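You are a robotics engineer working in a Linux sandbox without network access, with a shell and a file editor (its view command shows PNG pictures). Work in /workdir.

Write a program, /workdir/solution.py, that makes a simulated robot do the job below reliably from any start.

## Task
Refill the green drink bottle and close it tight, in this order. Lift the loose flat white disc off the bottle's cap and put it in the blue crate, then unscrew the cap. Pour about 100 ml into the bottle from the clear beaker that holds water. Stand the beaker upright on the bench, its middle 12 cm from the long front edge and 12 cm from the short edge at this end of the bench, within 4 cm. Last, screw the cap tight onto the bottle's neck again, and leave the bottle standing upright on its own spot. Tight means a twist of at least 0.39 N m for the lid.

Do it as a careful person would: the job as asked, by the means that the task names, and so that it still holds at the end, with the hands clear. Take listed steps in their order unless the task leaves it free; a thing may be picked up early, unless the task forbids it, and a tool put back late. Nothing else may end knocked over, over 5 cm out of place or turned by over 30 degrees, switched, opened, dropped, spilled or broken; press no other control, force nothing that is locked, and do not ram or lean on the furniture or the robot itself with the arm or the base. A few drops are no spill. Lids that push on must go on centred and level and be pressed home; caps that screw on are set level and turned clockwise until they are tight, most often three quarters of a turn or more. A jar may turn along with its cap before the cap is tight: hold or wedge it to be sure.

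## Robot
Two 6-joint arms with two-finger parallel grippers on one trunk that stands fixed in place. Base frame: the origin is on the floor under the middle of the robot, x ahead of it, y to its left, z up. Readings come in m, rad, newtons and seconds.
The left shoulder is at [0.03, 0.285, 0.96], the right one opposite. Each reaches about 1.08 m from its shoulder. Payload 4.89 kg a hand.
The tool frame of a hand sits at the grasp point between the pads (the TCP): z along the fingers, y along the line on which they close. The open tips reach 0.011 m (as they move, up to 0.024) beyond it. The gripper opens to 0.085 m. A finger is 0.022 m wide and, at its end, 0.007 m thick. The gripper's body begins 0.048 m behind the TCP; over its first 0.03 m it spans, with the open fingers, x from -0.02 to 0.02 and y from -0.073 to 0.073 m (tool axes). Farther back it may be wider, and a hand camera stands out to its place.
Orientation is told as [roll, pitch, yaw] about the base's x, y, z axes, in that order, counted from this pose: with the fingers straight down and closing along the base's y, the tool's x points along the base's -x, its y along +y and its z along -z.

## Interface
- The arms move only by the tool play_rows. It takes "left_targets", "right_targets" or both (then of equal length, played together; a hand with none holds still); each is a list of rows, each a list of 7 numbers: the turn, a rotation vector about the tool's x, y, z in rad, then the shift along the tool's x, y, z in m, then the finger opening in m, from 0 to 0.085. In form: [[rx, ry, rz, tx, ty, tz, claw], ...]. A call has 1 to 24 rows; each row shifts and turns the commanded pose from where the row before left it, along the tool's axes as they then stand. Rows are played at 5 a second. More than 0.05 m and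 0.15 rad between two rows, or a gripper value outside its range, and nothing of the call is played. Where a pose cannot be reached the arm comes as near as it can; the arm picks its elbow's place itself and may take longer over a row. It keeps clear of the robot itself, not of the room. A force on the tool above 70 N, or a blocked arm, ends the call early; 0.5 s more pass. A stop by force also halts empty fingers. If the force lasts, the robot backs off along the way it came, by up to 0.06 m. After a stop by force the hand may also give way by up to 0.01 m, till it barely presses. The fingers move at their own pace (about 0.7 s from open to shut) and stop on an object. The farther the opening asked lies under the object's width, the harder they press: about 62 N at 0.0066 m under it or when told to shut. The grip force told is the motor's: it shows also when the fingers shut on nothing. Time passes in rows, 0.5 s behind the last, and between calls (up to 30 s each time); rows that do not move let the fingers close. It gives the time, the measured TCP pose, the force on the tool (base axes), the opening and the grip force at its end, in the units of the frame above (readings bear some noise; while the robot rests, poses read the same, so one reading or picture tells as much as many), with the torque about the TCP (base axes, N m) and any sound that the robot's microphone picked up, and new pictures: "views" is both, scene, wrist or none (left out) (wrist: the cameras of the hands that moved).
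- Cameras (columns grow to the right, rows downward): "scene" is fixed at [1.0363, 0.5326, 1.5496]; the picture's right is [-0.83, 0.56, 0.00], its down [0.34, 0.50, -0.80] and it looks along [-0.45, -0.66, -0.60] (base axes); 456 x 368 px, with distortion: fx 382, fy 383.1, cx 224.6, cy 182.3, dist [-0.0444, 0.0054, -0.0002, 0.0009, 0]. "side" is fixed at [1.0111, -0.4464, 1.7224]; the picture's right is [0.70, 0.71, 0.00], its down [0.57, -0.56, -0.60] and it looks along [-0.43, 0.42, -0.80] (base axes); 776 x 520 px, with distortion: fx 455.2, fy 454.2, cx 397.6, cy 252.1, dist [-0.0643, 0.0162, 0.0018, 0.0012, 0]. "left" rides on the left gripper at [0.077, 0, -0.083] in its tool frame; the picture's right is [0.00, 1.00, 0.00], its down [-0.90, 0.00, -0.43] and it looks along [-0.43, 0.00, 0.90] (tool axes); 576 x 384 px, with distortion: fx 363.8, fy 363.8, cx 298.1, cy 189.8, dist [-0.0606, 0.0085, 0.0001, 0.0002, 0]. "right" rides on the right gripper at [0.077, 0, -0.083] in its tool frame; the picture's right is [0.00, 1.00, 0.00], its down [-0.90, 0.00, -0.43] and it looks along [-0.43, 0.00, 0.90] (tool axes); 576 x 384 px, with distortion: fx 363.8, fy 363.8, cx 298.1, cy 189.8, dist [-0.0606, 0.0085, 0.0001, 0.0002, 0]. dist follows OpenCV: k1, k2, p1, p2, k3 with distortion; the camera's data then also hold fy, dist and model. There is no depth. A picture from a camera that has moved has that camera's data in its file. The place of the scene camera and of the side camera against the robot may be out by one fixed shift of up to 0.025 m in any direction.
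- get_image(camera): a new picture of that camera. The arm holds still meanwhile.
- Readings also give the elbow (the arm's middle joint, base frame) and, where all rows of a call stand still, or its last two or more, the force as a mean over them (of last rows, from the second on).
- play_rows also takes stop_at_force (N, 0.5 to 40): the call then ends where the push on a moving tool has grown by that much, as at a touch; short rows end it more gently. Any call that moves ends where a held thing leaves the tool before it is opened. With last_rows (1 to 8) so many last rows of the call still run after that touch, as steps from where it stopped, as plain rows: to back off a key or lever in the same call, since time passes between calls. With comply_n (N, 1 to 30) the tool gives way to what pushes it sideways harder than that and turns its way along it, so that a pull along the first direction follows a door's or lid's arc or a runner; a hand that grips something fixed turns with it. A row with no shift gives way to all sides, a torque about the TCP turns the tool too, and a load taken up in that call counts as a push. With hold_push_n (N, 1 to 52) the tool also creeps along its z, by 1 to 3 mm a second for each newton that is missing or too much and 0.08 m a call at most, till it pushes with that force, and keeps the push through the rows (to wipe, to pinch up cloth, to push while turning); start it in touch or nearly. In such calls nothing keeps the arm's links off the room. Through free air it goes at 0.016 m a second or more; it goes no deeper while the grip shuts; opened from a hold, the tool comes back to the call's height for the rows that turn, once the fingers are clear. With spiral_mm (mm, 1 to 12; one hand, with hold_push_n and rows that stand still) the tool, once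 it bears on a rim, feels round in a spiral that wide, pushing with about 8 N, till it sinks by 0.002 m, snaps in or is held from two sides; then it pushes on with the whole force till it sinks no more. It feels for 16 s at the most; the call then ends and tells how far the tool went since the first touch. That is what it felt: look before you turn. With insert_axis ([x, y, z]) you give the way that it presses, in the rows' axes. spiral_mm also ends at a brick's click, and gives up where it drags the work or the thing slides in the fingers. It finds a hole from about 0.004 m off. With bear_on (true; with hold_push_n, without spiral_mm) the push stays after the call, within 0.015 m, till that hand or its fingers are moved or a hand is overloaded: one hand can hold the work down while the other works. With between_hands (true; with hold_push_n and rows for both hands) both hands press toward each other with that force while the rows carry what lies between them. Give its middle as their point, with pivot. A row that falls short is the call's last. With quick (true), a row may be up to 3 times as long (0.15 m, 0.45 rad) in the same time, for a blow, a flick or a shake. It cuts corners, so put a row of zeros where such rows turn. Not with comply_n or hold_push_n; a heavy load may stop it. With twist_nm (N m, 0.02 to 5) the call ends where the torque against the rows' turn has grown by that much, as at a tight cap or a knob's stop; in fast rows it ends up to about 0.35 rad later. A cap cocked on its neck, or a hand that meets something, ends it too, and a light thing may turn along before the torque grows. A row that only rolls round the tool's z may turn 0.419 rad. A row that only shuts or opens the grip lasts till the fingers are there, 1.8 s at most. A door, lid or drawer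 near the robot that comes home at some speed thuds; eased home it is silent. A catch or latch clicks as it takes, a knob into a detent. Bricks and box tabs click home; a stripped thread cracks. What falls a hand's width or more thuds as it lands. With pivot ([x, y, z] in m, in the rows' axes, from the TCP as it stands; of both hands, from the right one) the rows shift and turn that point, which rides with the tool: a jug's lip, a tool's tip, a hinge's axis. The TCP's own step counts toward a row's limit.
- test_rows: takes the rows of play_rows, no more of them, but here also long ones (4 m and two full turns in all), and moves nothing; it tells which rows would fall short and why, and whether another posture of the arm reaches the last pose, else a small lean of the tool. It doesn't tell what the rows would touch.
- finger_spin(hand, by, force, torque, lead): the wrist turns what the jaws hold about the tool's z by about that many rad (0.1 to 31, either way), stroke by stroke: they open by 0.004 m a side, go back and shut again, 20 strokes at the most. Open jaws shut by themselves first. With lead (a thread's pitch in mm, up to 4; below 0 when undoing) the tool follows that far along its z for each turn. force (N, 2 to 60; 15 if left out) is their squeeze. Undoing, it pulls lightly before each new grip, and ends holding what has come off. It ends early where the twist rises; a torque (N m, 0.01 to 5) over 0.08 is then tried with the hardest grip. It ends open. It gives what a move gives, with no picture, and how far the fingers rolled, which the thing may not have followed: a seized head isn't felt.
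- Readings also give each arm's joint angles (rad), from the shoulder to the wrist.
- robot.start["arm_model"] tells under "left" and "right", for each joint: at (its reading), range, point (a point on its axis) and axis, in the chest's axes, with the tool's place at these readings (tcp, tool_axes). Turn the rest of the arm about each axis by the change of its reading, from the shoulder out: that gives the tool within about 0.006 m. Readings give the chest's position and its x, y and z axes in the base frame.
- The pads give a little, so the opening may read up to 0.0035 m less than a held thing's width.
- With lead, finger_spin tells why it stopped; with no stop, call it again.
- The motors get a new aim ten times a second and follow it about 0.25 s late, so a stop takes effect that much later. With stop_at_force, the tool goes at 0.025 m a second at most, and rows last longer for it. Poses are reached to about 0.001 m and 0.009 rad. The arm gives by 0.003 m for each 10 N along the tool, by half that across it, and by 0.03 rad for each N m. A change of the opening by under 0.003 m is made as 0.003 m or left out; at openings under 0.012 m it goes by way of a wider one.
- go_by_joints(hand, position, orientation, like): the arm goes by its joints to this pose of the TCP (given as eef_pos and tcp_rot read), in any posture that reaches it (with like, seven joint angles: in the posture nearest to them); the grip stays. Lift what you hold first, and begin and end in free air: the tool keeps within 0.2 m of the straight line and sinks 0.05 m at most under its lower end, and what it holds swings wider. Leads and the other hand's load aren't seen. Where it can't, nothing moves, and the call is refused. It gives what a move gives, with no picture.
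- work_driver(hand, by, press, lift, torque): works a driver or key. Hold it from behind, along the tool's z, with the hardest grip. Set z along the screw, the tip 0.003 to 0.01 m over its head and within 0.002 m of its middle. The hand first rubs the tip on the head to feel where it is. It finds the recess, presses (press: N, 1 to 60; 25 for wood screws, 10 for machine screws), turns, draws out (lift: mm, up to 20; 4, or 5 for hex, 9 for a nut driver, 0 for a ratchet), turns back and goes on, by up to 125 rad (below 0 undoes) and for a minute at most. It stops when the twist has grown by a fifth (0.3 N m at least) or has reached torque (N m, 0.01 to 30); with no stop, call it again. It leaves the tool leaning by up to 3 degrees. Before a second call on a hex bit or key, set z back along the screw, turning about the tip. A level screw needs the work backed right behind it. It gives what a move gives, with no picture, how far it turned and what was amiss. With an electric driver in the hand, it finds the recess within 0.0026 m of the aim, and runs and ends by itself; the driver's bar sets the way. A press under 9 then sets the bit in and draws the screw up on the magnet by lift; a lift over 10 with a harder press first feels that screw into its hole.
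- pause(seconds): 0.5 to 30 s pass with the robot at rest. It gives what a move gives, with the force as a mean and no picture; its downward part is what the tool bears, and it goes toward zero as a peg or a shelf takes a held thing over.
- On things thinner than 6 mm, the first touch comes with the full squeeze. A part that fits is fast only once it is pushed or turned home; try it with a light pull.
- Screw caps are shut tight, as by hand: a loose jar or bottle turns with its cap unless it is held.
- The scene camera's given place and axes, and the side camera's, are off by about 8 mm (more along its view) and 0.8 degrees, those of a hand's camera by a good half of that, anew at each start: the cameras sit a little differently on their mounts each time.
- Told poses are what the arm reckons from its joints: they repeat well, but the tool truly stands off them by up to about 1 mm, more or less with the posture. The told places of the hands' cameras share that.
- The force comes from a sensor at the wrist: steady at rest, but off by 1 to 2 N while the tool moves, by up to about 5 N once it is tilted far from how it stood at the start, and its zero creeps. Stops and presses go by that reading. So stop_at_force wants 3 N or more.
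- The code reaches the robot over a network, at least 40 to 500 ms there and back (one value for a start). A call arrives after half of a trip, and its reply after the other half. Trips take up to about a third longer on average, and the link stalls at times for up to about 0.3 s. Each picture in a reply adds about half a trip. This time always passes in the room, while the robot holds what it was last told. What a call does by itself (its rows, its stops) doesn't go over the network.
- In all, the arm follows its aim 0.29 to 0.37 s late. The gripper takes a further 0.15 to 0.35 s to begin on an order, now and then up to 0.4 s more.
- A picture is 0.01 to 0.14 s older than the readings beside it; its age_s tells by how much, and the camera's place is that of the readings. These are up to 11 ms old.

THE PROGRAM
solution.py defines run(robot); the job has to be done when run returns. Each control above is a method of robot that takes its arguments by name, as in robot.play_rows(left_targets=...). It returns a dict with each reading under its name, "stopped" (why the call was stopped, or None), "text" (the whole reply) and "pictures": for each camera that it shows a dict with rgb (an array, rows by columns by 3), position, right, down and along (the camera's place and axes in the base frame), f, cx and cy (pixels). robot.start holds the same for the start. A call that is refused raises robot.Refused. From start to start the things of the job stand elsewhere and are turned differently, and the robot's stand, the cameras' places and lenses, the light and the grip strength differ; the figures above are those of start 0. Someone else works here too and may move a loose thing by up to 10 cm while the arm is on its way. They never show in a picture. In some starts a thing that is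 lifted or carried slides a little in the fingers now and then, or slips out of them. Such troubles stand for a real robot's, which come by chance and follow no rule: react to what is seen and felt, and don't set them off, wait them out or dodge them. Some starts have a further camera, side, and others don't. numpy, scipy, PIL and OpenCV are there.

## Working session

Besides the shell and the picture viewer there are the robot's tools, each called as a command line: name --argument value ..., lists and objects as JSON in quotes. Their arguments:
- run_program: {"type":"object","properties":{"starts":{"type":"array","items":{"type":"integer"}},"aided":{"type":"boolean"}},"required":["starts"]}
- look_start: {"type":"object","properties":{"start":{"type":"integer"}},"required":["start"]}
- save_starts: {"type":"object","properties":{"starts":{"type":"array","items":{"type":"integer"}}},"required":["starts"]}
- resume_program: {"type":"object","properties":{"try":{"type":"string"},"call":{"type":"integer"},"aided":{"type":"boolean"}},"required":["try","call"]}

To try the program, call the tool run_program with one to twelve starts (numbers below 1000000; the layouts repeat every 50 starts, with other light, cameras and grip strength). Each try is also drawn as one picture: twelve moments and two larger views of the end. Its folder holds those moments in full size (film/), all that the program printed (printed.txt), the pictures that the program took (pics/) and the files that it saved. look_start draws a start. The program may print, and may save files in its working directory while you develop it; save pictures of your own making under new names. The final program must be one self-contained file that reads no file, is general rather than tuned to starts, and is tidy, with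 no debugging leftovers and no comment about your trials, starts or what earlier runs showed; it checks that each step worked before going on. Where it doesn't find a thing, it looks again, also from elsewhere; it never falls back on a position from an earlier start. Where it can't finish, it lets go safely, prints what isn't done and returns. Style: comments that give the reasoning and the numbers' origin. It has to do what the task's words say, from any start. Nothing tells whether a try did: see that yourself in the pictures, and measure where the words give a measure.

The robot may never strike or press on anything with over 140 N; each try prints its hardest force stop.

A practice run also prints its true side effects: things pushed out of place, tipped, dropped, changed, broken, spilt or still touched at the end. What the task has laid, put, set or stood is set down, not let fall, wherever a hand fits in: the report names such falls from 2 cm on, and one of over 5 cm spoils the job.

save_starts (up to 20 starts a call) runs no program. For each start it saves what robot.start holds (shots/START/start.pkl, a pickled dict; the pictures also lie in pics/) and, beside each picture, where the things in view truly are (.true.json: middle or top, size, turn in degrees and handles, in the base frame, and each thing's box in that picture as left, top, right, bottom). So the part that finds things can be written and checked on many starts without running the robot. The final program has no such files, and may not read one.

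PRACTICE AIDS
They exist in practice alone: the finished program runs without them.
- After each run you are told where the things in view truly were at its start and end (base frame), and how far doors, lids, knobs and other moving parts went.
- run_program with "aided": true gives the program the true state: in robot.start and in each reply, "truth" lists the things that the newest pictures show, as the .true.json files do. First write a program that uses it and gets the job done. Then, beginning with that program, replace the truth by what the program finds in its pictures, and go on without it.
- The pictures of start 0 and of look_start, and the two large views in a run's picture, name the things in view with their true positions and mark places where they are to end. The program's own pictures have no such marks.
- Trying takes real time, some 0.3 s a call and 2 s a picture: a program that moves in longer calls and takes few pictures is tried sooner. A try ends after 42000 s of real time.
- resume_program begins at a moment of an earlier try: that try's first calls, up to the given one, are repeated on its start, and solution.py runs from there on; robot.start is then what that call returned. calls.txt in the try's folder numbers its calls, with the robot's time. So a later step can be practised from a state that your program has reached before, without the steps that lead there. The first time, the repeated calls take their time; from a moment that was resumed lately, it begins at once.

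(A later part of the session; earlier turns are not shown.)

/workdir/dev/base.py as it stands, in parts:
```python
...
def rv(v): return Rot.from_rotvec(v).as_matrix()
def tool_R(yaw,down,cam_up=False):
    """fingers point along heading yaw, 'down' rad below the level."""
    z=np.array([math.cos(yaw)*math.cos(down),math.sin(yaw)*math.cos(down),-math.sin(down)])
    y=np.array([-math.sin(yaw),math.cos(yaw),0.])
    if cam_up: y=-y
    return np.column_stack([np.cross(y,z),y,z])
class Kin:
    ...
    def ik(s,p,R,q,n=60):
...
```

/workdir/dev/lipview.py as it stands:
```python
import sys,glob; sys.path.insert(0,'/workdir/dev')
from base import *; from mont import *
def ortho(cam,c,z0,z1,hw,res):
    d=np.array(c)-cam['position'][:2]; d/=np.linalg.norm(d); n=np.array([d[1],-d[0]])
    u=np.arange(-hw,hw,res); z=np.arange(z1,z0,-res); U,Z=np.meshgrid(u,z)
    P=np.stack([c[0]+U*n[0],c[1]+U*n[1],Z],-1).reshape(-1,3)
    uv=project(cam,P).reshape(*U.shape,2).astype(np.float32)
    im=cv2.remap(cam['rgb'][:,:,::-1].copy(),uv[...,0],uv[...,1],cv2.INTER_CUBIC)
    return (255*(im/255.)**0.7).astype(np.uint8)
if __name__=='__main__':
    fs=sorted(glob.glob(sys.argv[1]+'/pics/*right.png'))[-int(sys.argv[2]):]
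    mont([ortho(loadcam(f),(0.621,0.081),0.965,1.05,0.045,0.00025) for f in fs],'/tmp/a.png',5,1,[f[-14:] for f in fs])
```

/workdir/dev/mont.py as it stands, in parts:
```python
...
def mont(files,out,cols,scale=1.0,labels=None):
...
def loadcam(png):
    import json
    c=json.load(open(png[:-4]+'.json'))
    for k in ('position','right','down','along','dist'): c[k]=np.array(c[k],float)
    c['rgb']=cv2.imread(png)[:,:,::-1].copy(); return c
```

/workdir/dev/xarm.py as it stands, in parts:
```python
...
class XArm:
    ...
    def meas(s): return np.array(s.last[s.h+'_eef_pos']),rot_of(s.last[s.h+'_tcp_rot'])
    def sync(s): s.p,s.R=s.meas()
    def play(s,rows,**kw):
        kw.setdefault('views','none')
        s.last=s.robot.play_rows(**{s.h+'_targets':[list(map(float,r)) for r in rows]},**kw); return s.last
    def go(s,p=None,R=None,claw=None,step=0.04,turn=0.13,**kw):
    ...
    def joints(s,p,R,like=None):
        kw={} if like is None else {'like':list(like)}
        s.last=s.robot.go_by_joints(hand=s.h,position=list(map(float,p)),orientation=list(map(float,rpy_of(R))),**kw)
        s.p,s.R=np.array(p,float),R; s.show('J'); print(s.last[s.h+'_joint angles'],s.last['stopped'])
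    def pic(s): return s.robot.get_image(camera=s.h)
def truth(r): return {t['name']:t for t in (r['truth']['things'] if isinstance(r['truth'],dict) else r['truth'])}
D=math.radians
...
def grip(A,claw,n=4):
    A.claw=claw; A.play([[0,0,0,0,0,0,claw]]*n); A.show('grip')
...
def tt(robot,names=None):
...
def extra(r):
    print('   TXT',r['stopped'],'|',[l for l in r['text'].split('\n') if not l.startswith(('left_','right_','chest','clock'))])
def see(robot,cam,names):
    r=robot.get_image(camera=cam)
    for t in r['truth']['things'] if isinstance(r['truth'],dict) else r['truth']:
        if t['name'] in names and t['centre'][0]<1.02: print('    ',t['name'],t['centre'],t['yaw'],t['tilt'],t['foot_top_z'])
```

View /tmp/a.png

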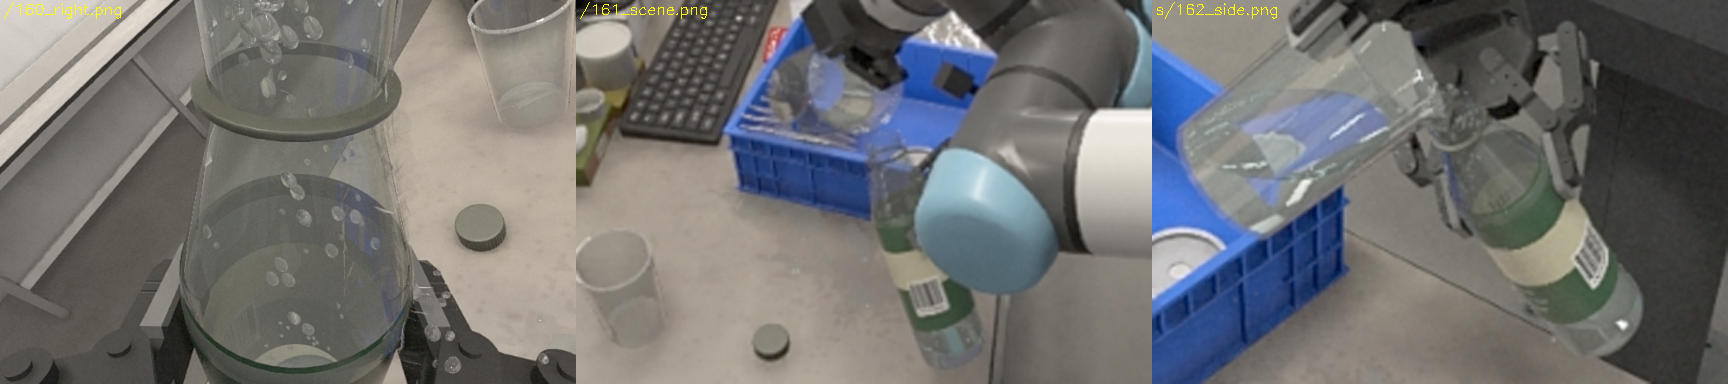

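```bash
cd /workdir; cat > dev/pourx.py <<'E'
import os,time
def exp_id():
    for i in range(100):
        try: os.mkdir(f'/tmp/expids/{i}'); return i
        except FileExistsError: pass
def run(robot):
    k=exp_id(); X=EXP[k]; print('EXP',k,X,time.ctime())
    T=truth(robot.start)
    L=XArm(robot,'left'); A=XArm(robot,'right'); L.show=A.show=lambda *a:None
    bo=np.array(T['drink bottle']['centre']); d=np.array(T['plastic lid']['centre']); cr=T['sample crate']
    b=np.array(T['beaker']['centre']); b[2]=0.902
    obs='obs' in X
    if not obs:
        R=tool_R(D(22),D(62)); g=d-0.003*R[:,2]
        A.go(g-0.08*R[:,2]+[0,0,0.02],R); A.go(g-0.04*R[:,2]); A.go(g,step=0.01); grip(A,0.071)
        A.go(g+0.05*Z,step=0.015)
        cy=D(cr['yaw']); ex=np.array([math.cos(cy),math.sin(cy),0]); ey=np.cross(Z,ex)
        c=np.array(cr['centre'])-0.058*ey; h=ex if ex@(c-[0.06,-0.42,0])>0 else -ex; c=c+0.03*h
        A.go([c[0],c[1],1.06],tool_R(math.atan2(h[1],h[0]),D(85))); A.go([c[0],c[1],0.82],step=0.02)
        A.go([c[0],c[1],0.785],step=0.005,stop_at_force=5); A.sync(); grip(A,0.085); A.go([c[0],c[1],1.05],step=0.03)
        A.go([0.6,-0.3,1.2])
    R=tool_R(D(35),D(15),True)
    A.joints([0.65,-0.25,1.15],R,[0.1,0.4,0,1.8,0.6,-1.2,0])
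    if not obs:
        g=np.array([bo[0],bo[1],0.92])-0.004*R[:,2]
        A.go(g-0.09*R[:,2]+0.04*Z); A.go(g-0.03*R[:,2]+0.015*Z,step=0.02); A.go(g,step=0.01); grip(A,0.065); grip(A,0.055)
        A.go(g+0.15*Z,step=0.012)
        W=np.array([0.62,0.08,1.07])-0.004*R[:,2]; A.go(W,step=0.012)
        cap=np.array([0.6205,0.08,1.15])
        L.go(cap+0.07*Z,tool_R(D(-20),D(90)),claw=0.055); L.go(cap+0.014*Z,step=0.01); grip(L,0.02,6)
        r=robot.finger_spin(hand='left',by=-12,force=40,lead=-4); extra(r); L.last=r; L.sync()
        L.go(L.p+0.05*Z,step=0.01)
        A.go(W+[0,-0.2,0.01],step=0.012)
        L.go([0.74,0.13,1.2],tool_R(0,D(90))); L.go([0.74,0.13,0.82],step=0.03)
        L.go([0.74,0.13,0.795],step=0.004,stop_at_force=4); L.sync(); grip(L,0.055); L.go(L.p+0.2*Z,claw=0.04)
    ua=X.get('u',-50)
    u=np.array([math.cos(D(ua)),math.sin(D(ua)),0]); ax=np.cross(u,Z)
    R=rv(-ax*D(6))@tool_R(D(ua+90),D(90)); g=b+0.0412*u-0.006*Z
    L.go(g+0.1*Z,R,claw=0.04); L.go(g+0.04*Z); L.go(g,step=0.008); grip(L,0.012); grip(L,0)
    L.go(g+0.02*Z,step=0.005); L.go(g+0.3*Z,step=0.015)
    lip_t=R.T@(b-0.0465*u-g-0.001*Z)
    M=np.array([0.62,0.08,1.054]) if not obs else np.array([0.70,0.05,1.12])
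    BETA=X.get('beta',0); OFF=X.get('off',0); GAP=X.get('gap',0)
    Q=rv(-ax*D(BETA)); n=Q@Z; e=Q@u
    def pose(th,off,h):
        Rt=rv(ax*D(th))@R
        return M+off*e+h*n-Rt@lip_t,Rt
    def gap(th): return 0 if obs else GAP+max(0,math.tan(D(90-th-BETA))*(0.0165-OFF))
    if obs:
        L.go(*pose(30,0,0.02),step=0.015,turn=0.05)
        Ro=tool_R(D(X['obs']),D(-10),True); h=np.array([Ro[0,2],Ro[1,2],0]); h/=np.linalg.norm(h)
        p=M-0.13*h-0.005*Z-Ro@[0.077,0,-0.083]
        A.go(p-[0.02,0.1,0],Ro); A.go(p,step=0.02); A.show=None; print(A.meas()[0]-p)
    else:
        A.go(W,step=0.012); A.go(W-0.1*Z,step=0.012); see(robot,'right',['drink bottle'])
        A.go(M+Q@(A.p-M),Q@A.R,step=0.008,turn=0.06)
        L.go(*pose(10,0.03,0.15),step=0.015,turn=0.05); L.go(*pose(35,0.02,0.06),step=0.01,turn=0.05)
    TH=X['th']
    L.go(*pose(TH[0],OFF,gap(TH[0])+0.01),step=0.005,turn=0.03)
    L.go(*pose(TH[0],OFF,gap(TH[0])),step=0.003,turn=0.02); see(robot,'right',['beaker','drink bottle'])
    r=robot.pause(seconds=2); w0=r['right_mean force'][2]; print('M',M,'pre',time.ctime(),r['clock'])
    rows=[]
    for th in TH[1:]:
        p,Rt=pose(th,OFF,gap(th)); rows.append(np.r_[Rot.from_matrix(L.R.T@Rt).as_rotvec(),L.R.T@(p-L.p),0]); L.p,L.R=p,Rt
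    r=L.play(rows); print('poured',time.ctime(),r['clock'])
    if obs:
        for i in range(14):
            A.pic(); time.sleep(0.1)
        r=robot.pause(seconds=0.5); print(time.ctime(),r['clock']); return
    r=robot.pause(seconds=1.5); print('ml',(w0-r['right_mean force'][2])/0.00981,time.ctime(),r['clock']); A.pic(); tt(robot,['beaker','drink bottle'])
    if X.get('after'):
        L.go(*pose(0,0.07,0.08),step=0.015,turn=0.08)
        for i in range(3): r=robot.pause(seconds=1); print('after',time.ctime(),r['clock'])
E
cat > /tmp/par.py <<'E'
B=[46,48.5,51.5,53.5,55.5]+list(np.linspace(56.5,65,16))+[62,57,52,48]
F=[46,50,54.5,57.5]+list(np.linspace(59,67,8))+[62,55,48]
EXP=[dict(obs=15,u=-10,th=[46,50,55,58.5,59.5]),dict(obs=40,u=-50,th=[46,50,55,58.5,59.5]),
 dict(beta=0,off=0.004,gap=0.012,th=B,after=1),dict(beta=30,off=-0.009,gap=0.003,th=B),dict(beta=30,off=-0.006,gap=0.012,th=B),dict(beta=20,off=-0.002,gap=0.008,th=F)]
E
cat dev/base.py dev/xarm.py /tmp/par.py dev/pourx.py > solution.py; rm -rf /tmp/expids; mkdir -m 777 /tmp/expids
```

```text
(no output)
```

run_program --starts '[11,11,11,11,11,11]' --aided true

```text
start 11: the program ran to its end; ended at 41 s after 31 calls; force stops 0; side effects: water jug tipped; spilled 68 ml or g; water jug is still touched; something was spilt; picture: runs/014_start11/film.png
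truly, at the start (base frame, m): plastic lid middle [0.91, -0.065, 1.014], turned -90.0 degrees; sample crate middle [0.671, -0.171, 0.83], turned -99.0 degrees; drink bottle middle [0.91, -0.065, 0.892], turned -35.0 degrees; beaker middle [0.659, 0.269, 0.841], turned -147.0 degrees; lab bench middle [0.977, -1.565, 0.39], turned -90.0 degrees
truly, at the end (base frame, m): plastic lid middle [0.91, -0.065, 1.014], turned -90.0 degrees; sample crate middle [0.671, -0.171, 0.83], turned -99.0 degrees; drink bottle middle [0.91, -0.065, 0.892], turned -35.0 degrees; beaker middle [0.776, 0.036, 1.13], turned -132.0 degrees; lab bench middle [0.977, -1.565, 0.39], turned -90.0 degrees; lid middle [0.91, -0.065, 1.0], turned -35.0 degrees; sample bag middle [0.755, -0.117, 0.845], turned -9.0 degrees; sample bag middle [0.759, -0.132, 0.848], turned -9.0 degrees; sample bag middle [0.762, -0.155, 0.841], turned -9.0 degrees; sample bag middle [0.748, -0.166, 0.845], turned -9.0 degrees; drinking glass middle [0.889, 0.121, 0.838], turned -90.0 degrees; sample bag middle [0.75, -0.191, 0.837], turned -9.0 degrees; sample bag middle [0.754, -0.203, 0.842], turned -9.0 degrees; sample bag middle [0.739, -0.224, 0.836], turned -9.0 degrees
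EXP 0 {'obs': 15, 'u': -10, 'th': [46, 50, 55, 58.5, 59.5]} Thu Dec 31 01:27:55 2026
[-0.251, 0.072, 0.0, 1.703, -0.182, -0.747, -0.29] None
[ 0.0002  0.0004 -0.0002]
     drink bottle [0.91, -0.065, 0.892] -35.0 0 [0.78, 1.005]
     beaker [0.776, 0.036, 1.112] -141.0 46 [1.024, 1.201]
M [0.7  0.05 1.12] pre Thu Dec 31 01:29:39 2026 34.9
poured Thu Dec 31 01:30:11 2026 36.6
Thu Dec 31 01:32:01 2026 40.8
```

```bash
cd /workdir; ls /tmp/expids; cat > dev/lipview2.py <<'E'
import sys,glob; sys.path.insert(0,'/workdir/dev')
from lipview import *
M=eval(sys.argv[3])
fs=sorted(glob.glob(sys.argv[1]+'/pics/*right.png'))[-int(sys.argv[2]):]
L=[]
for f in fs:
    im=ortho(loadcam(f),M[:2],M[2]-0.06,M[2]+0.02,0.035,0.00026)
    for dz in range(0,60,10): cv2.line(im,(0,int((0.02+dz/1000)/0.00026)),(8,int((0.02+dz/1000)/0.00026)),(0,255,255),1)
    for dx in (-14,0,14): cv2.line(im,(int((0.035+dx/1000)/0.00026),0),(int((0.035+dx/1000)/0.00026),30),(0,255,255),1)
    L.append(im)
mont(L,'/tmp/a.png',7,1)
E
python3 dev/lipview2.py runs/014_start11 14 "(0.7,0.05,1.12)"; tail -16 runs/014_start11/calls.txt | tr '\n' ' '
```

```text
0
16 36.6 s play_rows 17 36.7 s get_image 18 36.9 s get_image 19 37.1 s get_image 20 37.4 s get_image 21 37.6 s get_image 22 37.8 s get_image 23 38.0 s get_image 24 38.2 s get_image 25 38.5 s get_image 26 38.7 s get_image 27 38.9 s get_image 28 39.1 s get_image 29 39.3 s get_image 30 39.5 s get_image 31 40.8 s pause 
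```

View /tmp/a.png

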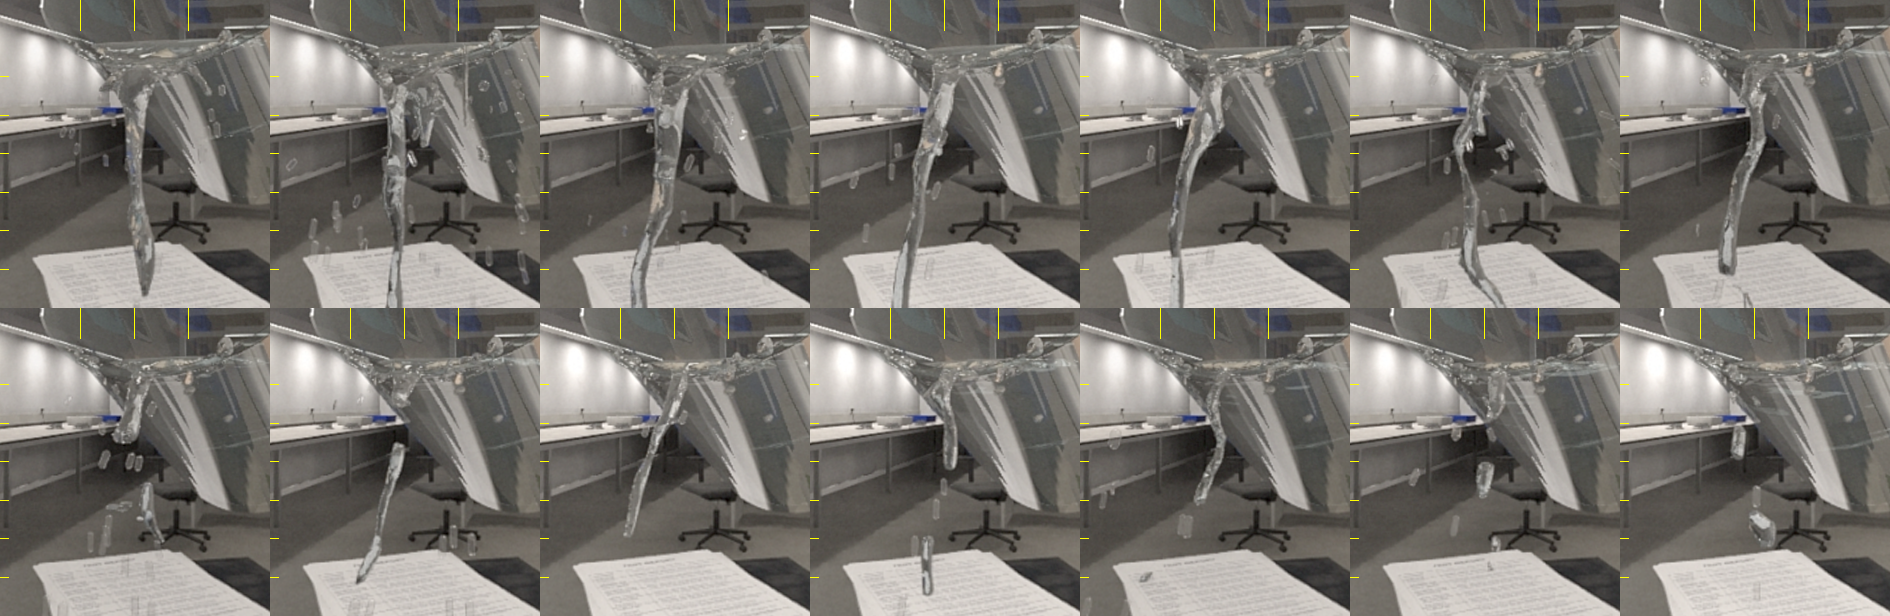

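```bash
cd /workdir; cat > /tmp/t.py <<'E'
import sys,glob; sys.path.insert(0,'/workdir/dev')
from lipview import *
L=[];N=[]
for s in [0,1,3,4,5,7,8,9,10,13,14,15,50,51,53,54,55,57,58,59,16,17,18,19]:
    best=None
    for c in ('side','scene','left'):
        f=f'shots/{s}/pics/000_{c}.png'; cam=loadcam(f)
        t=[t for t in json.load(open(f[:-4]+'.true.json'))['things'] if t['name']=='beaker' and 'box' in t]
        if not t: continue
        b=t[0]['box']; h,w=cam['rgb'].shape[:2]
        if b[0]<0 or b[2]>w or b[3]>h: continue
        p=np.array(t[0]['centre']); d=p-cam['position']; sc=cam['f']/np.linalg.norm(d)*np.hypot(*d[:2])/np.linalg.norm(d)
        if best is None or sc>best[0]: best=(sc,cam,p)
    L.append(ortho(best[1],best[2][:2],0.71,0.97,0.06,0.0008)); N.append(s)
mont(L,'/tmp/a.png',12,1,N)
E
python3 /tmp/t.py
```

```text
(no output)
```

View /tmp/a.png

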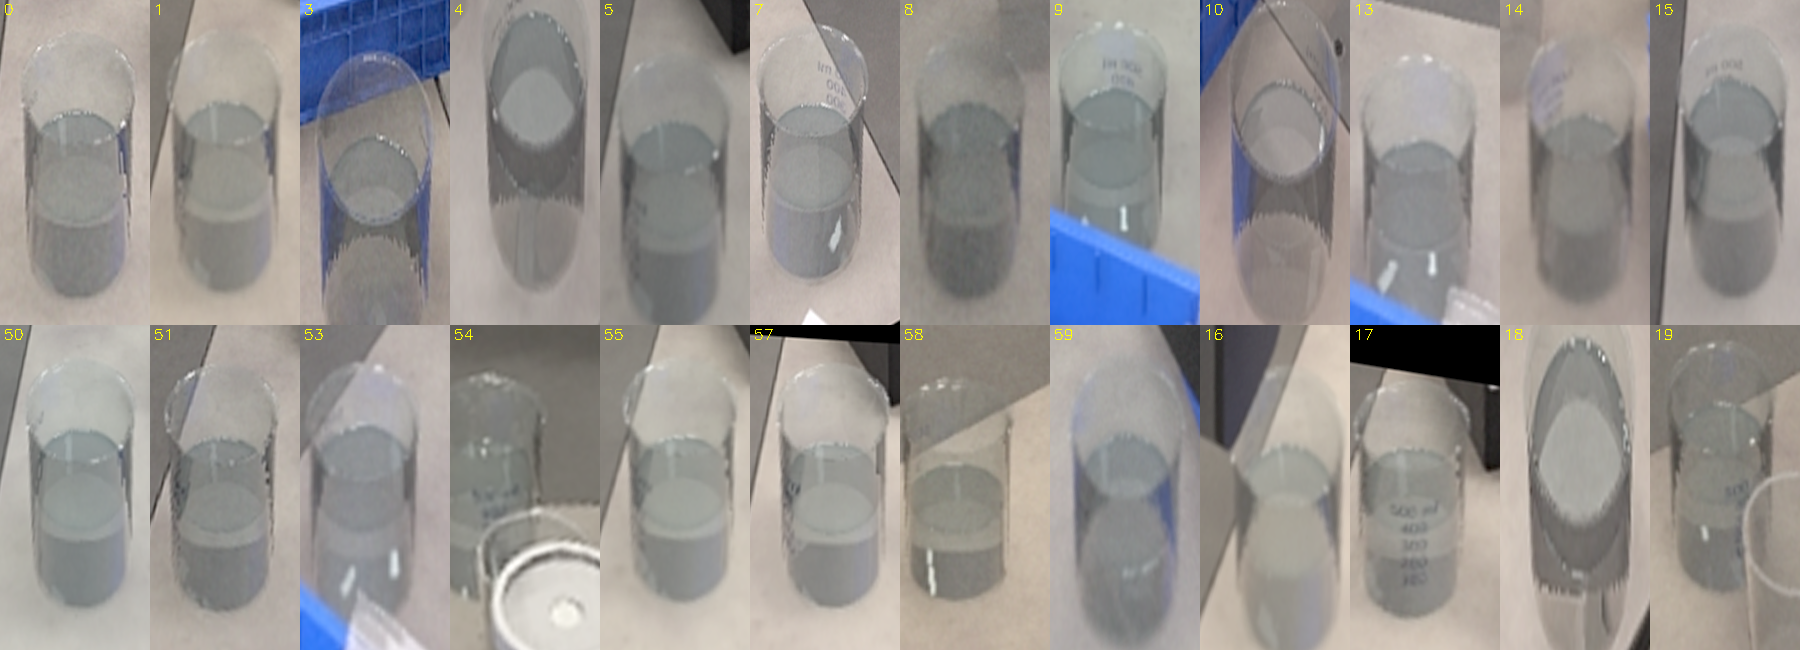

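```bash
cd /workdir; cat >> dev/base.py <<'E'
CAM_AT=np.array([0.077,0,-0.083]); CAM_ALONG=np.array([-0.4289,0,0.9034])
def aim(target,yaw,down,dist,cam_up=False):
    R=tool_R(math.radians(yaw),math.radians(down),cam_up)
    return np.array(target)-R@(CAM_AT+dist*CAM_ALONG),R
E
cat > /tmp/t.py <<'E'
import sys; sys.path.insert(0,'/workdir/dev')
from base import *
np.set_printoptions(precision=2,suppress=True)
d=pickle.load(open('shots/0/start.pkl','rb'))
for hand,A,views in [('left',(0.70,0.12,0.8),[(60,90,.42),(0,68,.5),(0,90,.5),(-70,90,.46),(-70,70,.46),(-140,90,.36),(-140,115,.46)]),
                     ('right',(0.76,-0.2,0.8),[(-65,90,.42),(0,90,.5),(10,68,.5),(70,70,.46),(70,90,.44),(140,90,.36),(140,115,.46)])]:
    K=Kin(d,hand); q=K.at
    for v in views:
        p,R=aim(A,*v); q0=q.copy(); 
        qq=K.ik(p,R,q,200)
        print(hand,v,p,qq)
        if qq is not None: q=qq
E
python3 /tmp/t.py
```

```text
left (60, 90, 0.42) [0.65 0.03 1.1 ] [0.39 0.49 1.07 1.56 1.57 1.44]
left (0, 68, 0.5) [0.43 0.12 1.09] [ 0.48 -0.2   2.02  2.16  1.75  0.45]
left (0, 90, 0.5) [0.56 0.12 1.17] [0.31 0.19 1.3  1.49 1.57 0.31]
left (-70, 90, 0.46) [0.66 0.23 1.13] [ 0.09  0.29  1.26  1.55  1.57 -1.13]
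left (-70, 70, 0.46) [0.62 0.33 1.07] [-0.24  0.08  1.72  1.84  1.22 -1.45]
left (-140, 90, 0.36) [0.76 0.17 1.04] [ 0.16  0.6   1.04  1.64  1.57 -2.28]
left (-140, 115, 0.46) [0.68 0.1  1.15] [ 0.42  0.38  1.2   1.78  1.96 -2.06]
right (-65, 90, 0.42) [ 0.72 -0.11  1.1 ] [0.26 0.55 0.97 1.53 1.57 1.39]
right (0, 90, 0.5) [ 0.62 -0.2   1.17] [0.15 0.23 1.24 1.48 1.57 0.15]
right (10, 68, 0.5) [ 0.5  -0.25  1.09] [ 0.07 -0.27  2.08  2.19  1.53 -0.1 ]
right (70, 70, 0.46) [ 0.68 -0.41  1.07] [-0.34  0.23  1.53  1.77  1.22 -1.57]
right (70, 90, 0.44) [ 0.72 -0.3   1.11] [-0.03  0.4   1.16  1.56  1.57 -1.25]
right (140, 90, 0.36) [ 0.82 -0.25  1.04] [ 0.05  0.7   0.87  1.57  1.57 -2.4 ]
right (140, 115, 0.46) [ 0.74 -0.18  1.15] [ 0.27  0.41  1.17  1.84  1.93 -2.22]
```

```bash
cd /workdir; ls; ls dev runs; cat dev/base.py; cat dev/xarm.py
```

```text
dev
pics
runs
shots
solution.py
start0
dev:
base.py
lipview.py
lipview2.py
mont.py
pourx.py
xarm.py

runs:
004_start11
005_start11
006_start11
007_start11
008_start11
009_start11
010_start11
011_start11
012_start11
013_start11
014_start11
import math, pickle, json
import numpy as np, cv2
from scipy.spatial.transform import Rotation as Rot
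R0=np.diag([-1.,1.,-1.])
def rot_of(rpy): return Rot.from_euler('xyz',rpy).as_matrix()@R0
def rpy_of(R): return Rot.from_matrix(R@R0.T).as_euler('xyz')
def rv(v): return Rot.from_rotvec(v).as_matrix()
def tool_R(yaw,down,cam_up=False):
    """fingers point along heading yaw, 'down' rad below the level."""
    z=np.array([math.cos(yaw)*math.cos(down),math.sin(yaw)*math.cos(down),-math.sin(down)])
    y=np.array([-math.sin(yaw),math.cos(yaw),0.])
    if cam_up: y=-y
    return np.column_stack([np.cross(y,z),y,z])
class Kin:
    def __init__(s,start,hand):
        m=start['arm_model'][hand]; idx=[0,1,3,4,5,6]; s.idx=idx
        c=np.array(start['chest position']); A=np.array(start['chest axes']).T
        s.at=np.array(m['at'])[idx]; s.rng=np.array(m['range'])[idx]
        s.pt=np.array(m['point'])[idx]@A.T+c; s.ax=np.array(m['axis'])[idx]@A.T
        s.ax/=np.linalg.norm(s.ax,axis=1)[:,None]
        s.tcp=A@np.array(m['tcp'])+c; s.R=Rot.from_matrix(A@np.array(m['tool_axes']).T).as_matrix()
    def fk(s,q):
        R=np.eye(3); t=np.zeros(3); P=[];X=[]
        for i in range(6):
            P.append(R@s.pt[i]+t); X.append(R@s.ax[i])
            a=s.ax[i]; d=q[i]-s.at[i]
            K=np.array([[0,-a[2],a[1]],[a[2],0,-a[0]],[-a[1],a[0],0]])
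            Ri=np.eye(3)+math.sin(d)*K+(1-math.cos(d))*K@K
            t=t+R@(s.pt[i]-Ri@s.pt[i]); R=R@Ri
        return R@s.tcp+t,R@s.R,np.array(P),np.array(X)
    def ik(s,p,R,q,n=60):
        q=np.array(q,float)
        for _ in range(n):
            pp,RR,P,X=s.fk(q)
            e=np.r_[p-pp,0.3*Rot.from_matrix(R@RR.T).as_rotvec()]
            if np.linalg.norm(e)<1e-4: return q
            J=np.vstack([np.cross(X,pp-P).T,0.3*X.T])
            dq=J.T@np.linalg.solve(J@J.T+1e-4*np.eye(6),e)
            q=np.clip(q+dq*min(1,0.4/np.abs(dq).max()),s.rng[:,0],s.rng[:,1])
        return None
def project(cam,P):
    P=np.atleast_2d(P)-cam['position']
    z=P@cam['along']; x=P@cam['right']/z; y=P@cam['down']/z
    k1,k2,p1,p2,k3=cam['dist']; r2=x*x+y*y; f=1+k1*r2+k2*r2*r2+k3*r2**3
    xd=x*f+2*p1*x*y+p2*(r2+2*x*x); yd=y*f+p1*(r2+2*y*y)+2*p2*x*y
    return np.column_stack([cam['f']*xd+cam['cx'],cam['fy']*yd+cam['cy']])
def rays(cam,uv):
    K=np.array([[cam['f'],0,cam['cx']],[0,cam['fy'],cam['cy']],[0,0,1]])
    n=cv2.undistortPoints(np.array(uv,float).reshape(-1,1,2),K,np.array(cam['dist'],float)).reshape(-1,2)
    return n[:,:1]*cam['right']+n[:,1:]*cam['down']+cam['along']
def on_plane(cam,uv,z):
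    d=rays(cam,uv); return cam['position']+d*((z-cam['position'][2])/d[:,2])[:,None]
CAM_AT=np.array([0.077,0,-0.083]); CAM_ALONG=np.array([-0.4289,0,0.9034])
def aim(target,yaw,down,dist,cam_up=False):
    R=tool_R(math.radians(yaw),math.radians(down),cam_up)
    return np.array(target)-R@(CAM_AT+dist*CAM_ALONG),R
np.set_printoptions(precision=4,suppress=True,linewidth=200)
class XArm:
    def __init__(s,robot,h):
        s.robot=robot; s.h=h; s.last=robot.start; s.sync(); s.claw=min(0.085,s.last[h+'_finger_gap'])
    def meas(s): return np.array(s.last[s.h+'_eef_pos']),rot_of(s.last[s.h+'_tcp_rot'])
    def sync(s): s.p,s.R=s.meas()
    def play(s,rows,**kw):
        kw.setdefault('views','none')
        s.last=s.robot.play_rows(**{s.h+'_targets':[list(map(float,r)) for r in rows]},**kw); return s.last
    def go(s,p=None,R=None,claw=None,step=0.04,turn=0.13,**kw):
        p=s.p if p is None else np.array(p,float); R=s.R if R is None else R
        if claw is not None: s.claw=claw
        w=Rot.from_matrix(s.R.T@R).as_rotvec()
        n=max(1,int(math.ceil(max(np.linalg.norm(p-s.p)/step,np.linalg.norm(w)/turn))))
        rows=[np.r_[w/n,(s.R@rv(w*i/n)).T@(p-s.p)/n,s.claw] for i in range(n)]
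        s.p,s.R=p,R
        for i in range(0,n,24):
            r=s.play(rows[i:i+24],**kw)
            if r['stopped']: print('STOP',r['stopped']); s.sync(); break
        s.show(); return r
    def show(s,tag=''):
        mp,mR=s.meas(); r=s.last; h=s.h
        print(tag,h,'t',r['clock'],'p',mp,'err',(mp-s.p)*1000,'rot',Rot.from_matrix(mR@s.R.T).as_rotvec(),'F',r[h+'_ft_force'],'M',r[h+'_moment'],'gap',r[h+'_finger_gap'],r[h+'_grasp_force'])
    def joints(s,p,R,like=None):
        kw={} if like is None else {'like':list(like)}
        s.last=s.robot.go_by_joints(hand=s.h,position=list(map(float,p)),orientation=list(map(float,rpy_of(R))),**kw)
        s.p,s.R=np.array(p,float),R; s.show('J'); print(s.last[s.h+'_joint angles'],s.last['stopped'])
    def pic(s): return s.robot.get_image(camera=s.h)
def truth(r): return {t['name']:t for t in (r['truth']['things'] if isinstance(r['truth'],dict) else r['truth'])}
D=math.radians
Z=np.array([0,0,1.])
def grip(A,claw,n=4):
    A.claw=claw; A.play([[0,0,0,0,0,0,claw]]*n); A.show('grip')
def weigh(robot,A,t=3):
    r=robot.pause(seconds=t); A.last=r; print('  weigh',r['clock'],'L',r['left_mean force'],r['left_moment'],'R',r['right_mean force'],r['right_moment']); return r
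def tt(robot,names=None):
    T={}
    for c in ('scene','side'):
        try: r=robot.get_image(camera=c)
        except robot.Refused: continue
        T.update(truth(r))
    for n,t in T.items():
        if n in (names or ['drink bottle','lid','beaker','plastic lid']): print('   T',{k:v for k,v in t.items() if k!='box'})
    return T
def extra(r):
    print('   TXT',r['stopped'],'|',[l for l in r['text'].split('\n') if not l.startswith(('left_','right_','chest','clock'))])
def see(robot,cam,names):
    r=robot.get_image(camera=cam)
    for t in r['truth']['things'] if isinstance(r['truth'],dict) else r['truth']:
        if t['name'] in names and t['centre'][0]<1.02: print('    ',t['name'],t['centre'],t['yaw'],t['tilt'],t['foot_top_z'])
```

```bash
cd /workdir; cat dev/pourx.py; cat dev/mont.py; cat shots/11/pics/*side.true.json 2>/dev/null | head -80; ls shots/11 shots/11/pics
```

```text
import os,time
def exp_id():
    for i in range(100):
        try: os.mkdir(f'/tmp/expids/{i}'); return i
        except FileExistsError: pass
def run(robot):
    k=exp_id(); X=EXP[k]; print('EXP',k,X,time.ctime())
    T=truth(robot.start)
    L=XArm(robot,'left'); A=XArm(robot,'right'); L.show=A.show=lambda *a:None
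    bo=np.array(T['drink bottle']['centre']); d=np.array(T['plastic lid']['centre']); cr=T['sample crate']
    b=np.array(T['beaker']['centre']); b[2]=0.902
    obs='obs' in X
    if not obs:
        R=tool_R(D(22),D(62)); g=d-0.003*R[:,2]
        A.go(g-0.08*R[:,2]+[0,0,0.02],R); A.go(g-0.04*R[:,2]); A.go(g,step=0.01); grip(A,0.071)
        A.go(g+0.05*Z,step=0.015)
        cy=D(cr['yaw']); ex=np.array([math.cos(cy),math.sin(cy),0]); ey=np.cross(Z,ex)
        c=np.array(cr['centre'])-0.058*ey; h=ex if ex@(c-[0.06,-0.42,0])>0 else -ex; c=c+0.03*h
        A.go([c[0],c[1],1.06],tool_R(math.atan2(h[1],h[0]),D(85))); A.go([c[0],c[1],0.82],step=0.02)
        A.go([c[0],c[1],0.785],step=0.005,stop_at_force=5); A.sync(); grip(A,0.085); A.go([c[0],c[1],1.05],step=0.03)
        A.go([0.6,-0.3,1.2])
    R=tool_R(D(35),D(15),True)
    A.joints([0.65,-0.25,1.15],R,[0.1,0.4,0,1.8,0.6,-1.2,0])
    if not obs:
        g=np.array([bo[0],bo[1],0.92])-0.004*R[:,2]
        A.go(g-0.09*R[:,2]+0.04*Z); A.go(g-0.03*R[:,2]+0.015*Z,step=0.02); A.go(g,step=0.01); grip(A,0.065); grip(A,0.055)
        A.go(g+0.15*Z,step=0.012)
        W=np.array([0.62,0.08,1.07])-0.004*R[:,2]; A.go(W,step=0.012)
        cap=np.array([0.6205,0.08,1.15])
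        L.go(cap+0.07*Z,tool_R(D(-20),D(90)),claw=0.055); L.go(cap+0.014*Z,step=0.01); grip(L,0.02,6)
        r=robot.finger_spin(hand='left',by=-12,force=40,lead=-4); extra(r); L.last=r; L.sync()
        L.go(L.p+0.05*Z,step=0.01)
        A.go(W+[0,-0.2,0.01],step=0.012)
        L.go([0.74,0.13,1.2],tool_R(0,D(90))); L.go([0.74,0.13,0.82],step=0.03)
        L.go([0.74,0.13,0.795],step=0.004,stop_at_force=4); L.sync(); grip(L,0.055); L.go(L.p+0.2*Z,claw=0.04)
    ua=X.get('u',-50)
    u=np.array([math.cos(D(ua)),math.sin(D(ua)),0]); ax=np.cross(u,Z)
    R=rv(-ax*D(6))@tool_R(D(ua+90),D(90)); g=b+0.0412*u-0.006*Z
    L.go(g+0.1*Z,R,claw=0.04); L.go(g+0.04*Z); L.go(g,step=0.008); grip(L,0.012); grip(L,0)
    L.go(g+0.02*Z,step=0.005); L.go(g+0.3*Z,step=0.015)
    lip_t=R.T@(b-0.0465*u-g-0.001*Z)
    M=np.array([0.62,0.08,1.054]) if not obs else np.array([0.70,0.05,1.12])
    BETA=X.get('beta',0); OFF=X.get('off',0); GAP=X.get('gap',0)
    Q=rv(-ax*D(BETA)); n=Q@Z; e=Q@u
    def pose(th,off,h):
        Rt=rv(ax*D(th))@R
        return M+off*e+h*n-Rt@lip_t,Rt
    def gap(th): return 0 if obs else GAP+max(0,math.tan(D(90-th-BETA))*(0.0165-OFF))
    if obs:
        L.go(*pose(30,0,0.02),step=0.015,turn=0.05)
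        Ro=tool_R(D(X['obs']),D(-10),True); h=np.array([Ro[0,2],Ro[1,2],0]); h/=np.linalg.norm(h)
        p=M-0.13*h-0.005*Z-Ro@[0.077,0,-0.083]
        A.go(p-[0.02,0.1,0],Ro); A.go(p,step=0.02); A.show=None; print(A.meas()[0]-p)
    else:
        A.go(W,step=0.012); A.go(W-0.1*Z,step=0.012); see(robot,'right',['drink bottle'])
        A.go(M+Q@(A.p-M),Q@A.R,step=0.008,turn=0.06)
        L.go(*pose(10,0.03,0.15),step=0.015,turn=0.05); L.go(*pose(35,0.02,0.06),step=0.01,turn=0.05)
    TH=X['th']
    L.go(*pose(TH[0],OFF,gap(TH[0])+0.01),step=0.005,turn=0.03)
    L.go(*pose(TH[0],OFF,gap(TH[0])),step=0.003,turn=0.02); see(robot,'right',['beaker','drink bottle'])
    r=robot.pause(seconds=2); w0=r['right_mean force'][2]; print('M',M,'pre',time.ctime(),r['clock'])
    rows=[]
    for th in TH[1:]:
        p,Rt=pose(th,OFF,gap(th)); rows.append(np.r_[Rot.from_matrix(L.R.T@Rt).as_rotvec(),L.R.T@(p-L.p),0]); L.p,L.R=p,Rt
    r=L.play(rows); print('poured',time.ctime(),r['clock'])
    if obs:
        for i in range(14):
            A.pic(); time.sleep(0.1)
        r=robot.pause(seconds=0.5); print(time.ctime(),r['clock']); return
    r=robot.pause(seconds=1.5); print('ml',(w0-r['right_mean force'][2])/0.00981,time.ctime(),r['clock']); A.pic(); tt(robot,['beaker','drink bottle'])
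    if X.get('after'):
        L.go(*pose(0,0.07,0.08),step=0.015,turn=0.08)
        for i in range(3): r=robot.pause(seconds=1); print('after',time.ctime(),r['clock'])
import sys,cv2,numpy as np
def mont(files,out,cols,scale=1.0,labels=None):
    ims=[cv2.imread(f) if isinstance(f,str) else f for f in files]
    ims=[cv2.resize(i,None,fx=scale,fy=scale,interpolation=cv2.INTER_AREA if scale<1 else cv2.INTER_CUBIC) for i in ims]
    h=max(i.shape[0] for i in ims); w=max(i.shape[1] for i in ims)
    rows=(len(ims)+cols-1)//cols
    M=np.zeros((rows*h,cols*w,3),np.uint8)
    for k,i in enumerate(ims):
        r,c=divmod(k,cols); M[r*h:r*h+i.shape[0],c*w:c*w+i.shape[1]]=i
        if labels: cv2.putText(M,str(labels[k]),(c*w+3,r*h+14),0,0.5,(0,255,255),1)
    cv2.imwrite(out,M)
if __name__=='__main__':
    mont(sys.argv[4:],sys.argv[1],int(sys.argv[2]),float(sys.argv[3]),labels=[f.replace('/pics','')[-28:] for f in sys.argv[4:]])
def loadcam(png):
    import json
    c=json.load(open(png[:-4]+'.json'))
    for k in ('position','right','down','along','dist'): c[k]=np.array(c[k],float)
    c['rgb']=cv2.imread(png)[:,:,::-1].copy(); return c
{"time_s": 0.0, "things": [{"name": "plastic lid", "centre": [0.91, -0.065, 1.014], "size": [0.074, 0.074, 0.011], "yaw": -90.0, "tilt": 0, "foot_top_z": [1.008, 1.019], "box": [177, 360, 244, 417]}, {"name": "sample crate", "centre": [0.671, -0.171, 0.83], "size": [0.225, 0.3, 0.1], "yaw": -99.0, "tilt": 0, "foot_top_z": [0.78, 0.88], "box": [176, 249, 405, 450]}, {"name": "drink bottle", "centre": [0.91, -0.065, 0.892], "size": [0.064, 0.064, 0.225], "yaw": -35.0, "tilt": 0, "foot_top_z": [0.78, 1.005], "box": [197, 404, 263, 513]}, {"name": "beaker", "centre": [0.659, 0.269, 0.841], "size": [0.092, 0.09, 0.122], "yaw": -147.0, "tilt": 0,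 "foot_top_z": [0.78, 0.902], "box": [503, 408, 579, 512]}, {"name": "lab bench", "centre": [0.977, -1.565, 0.39], "size": [3.77, 0.966, 0.78], "yaw": -90.0, "tilt": 0, "foot_top_z": [0.0, 0.78], "box": [-6, 119, 604, 526]}]}shots/11:
pics
start.pkl

shots/11/pics:
000_left.json
000_left.png
000_left.true.json
000_right.json
000_right.png
000_right.true.json
000_scene.json
000_scene.png
000_scene.true.json
000_side.json
000_side.png
000_side.true.json
```

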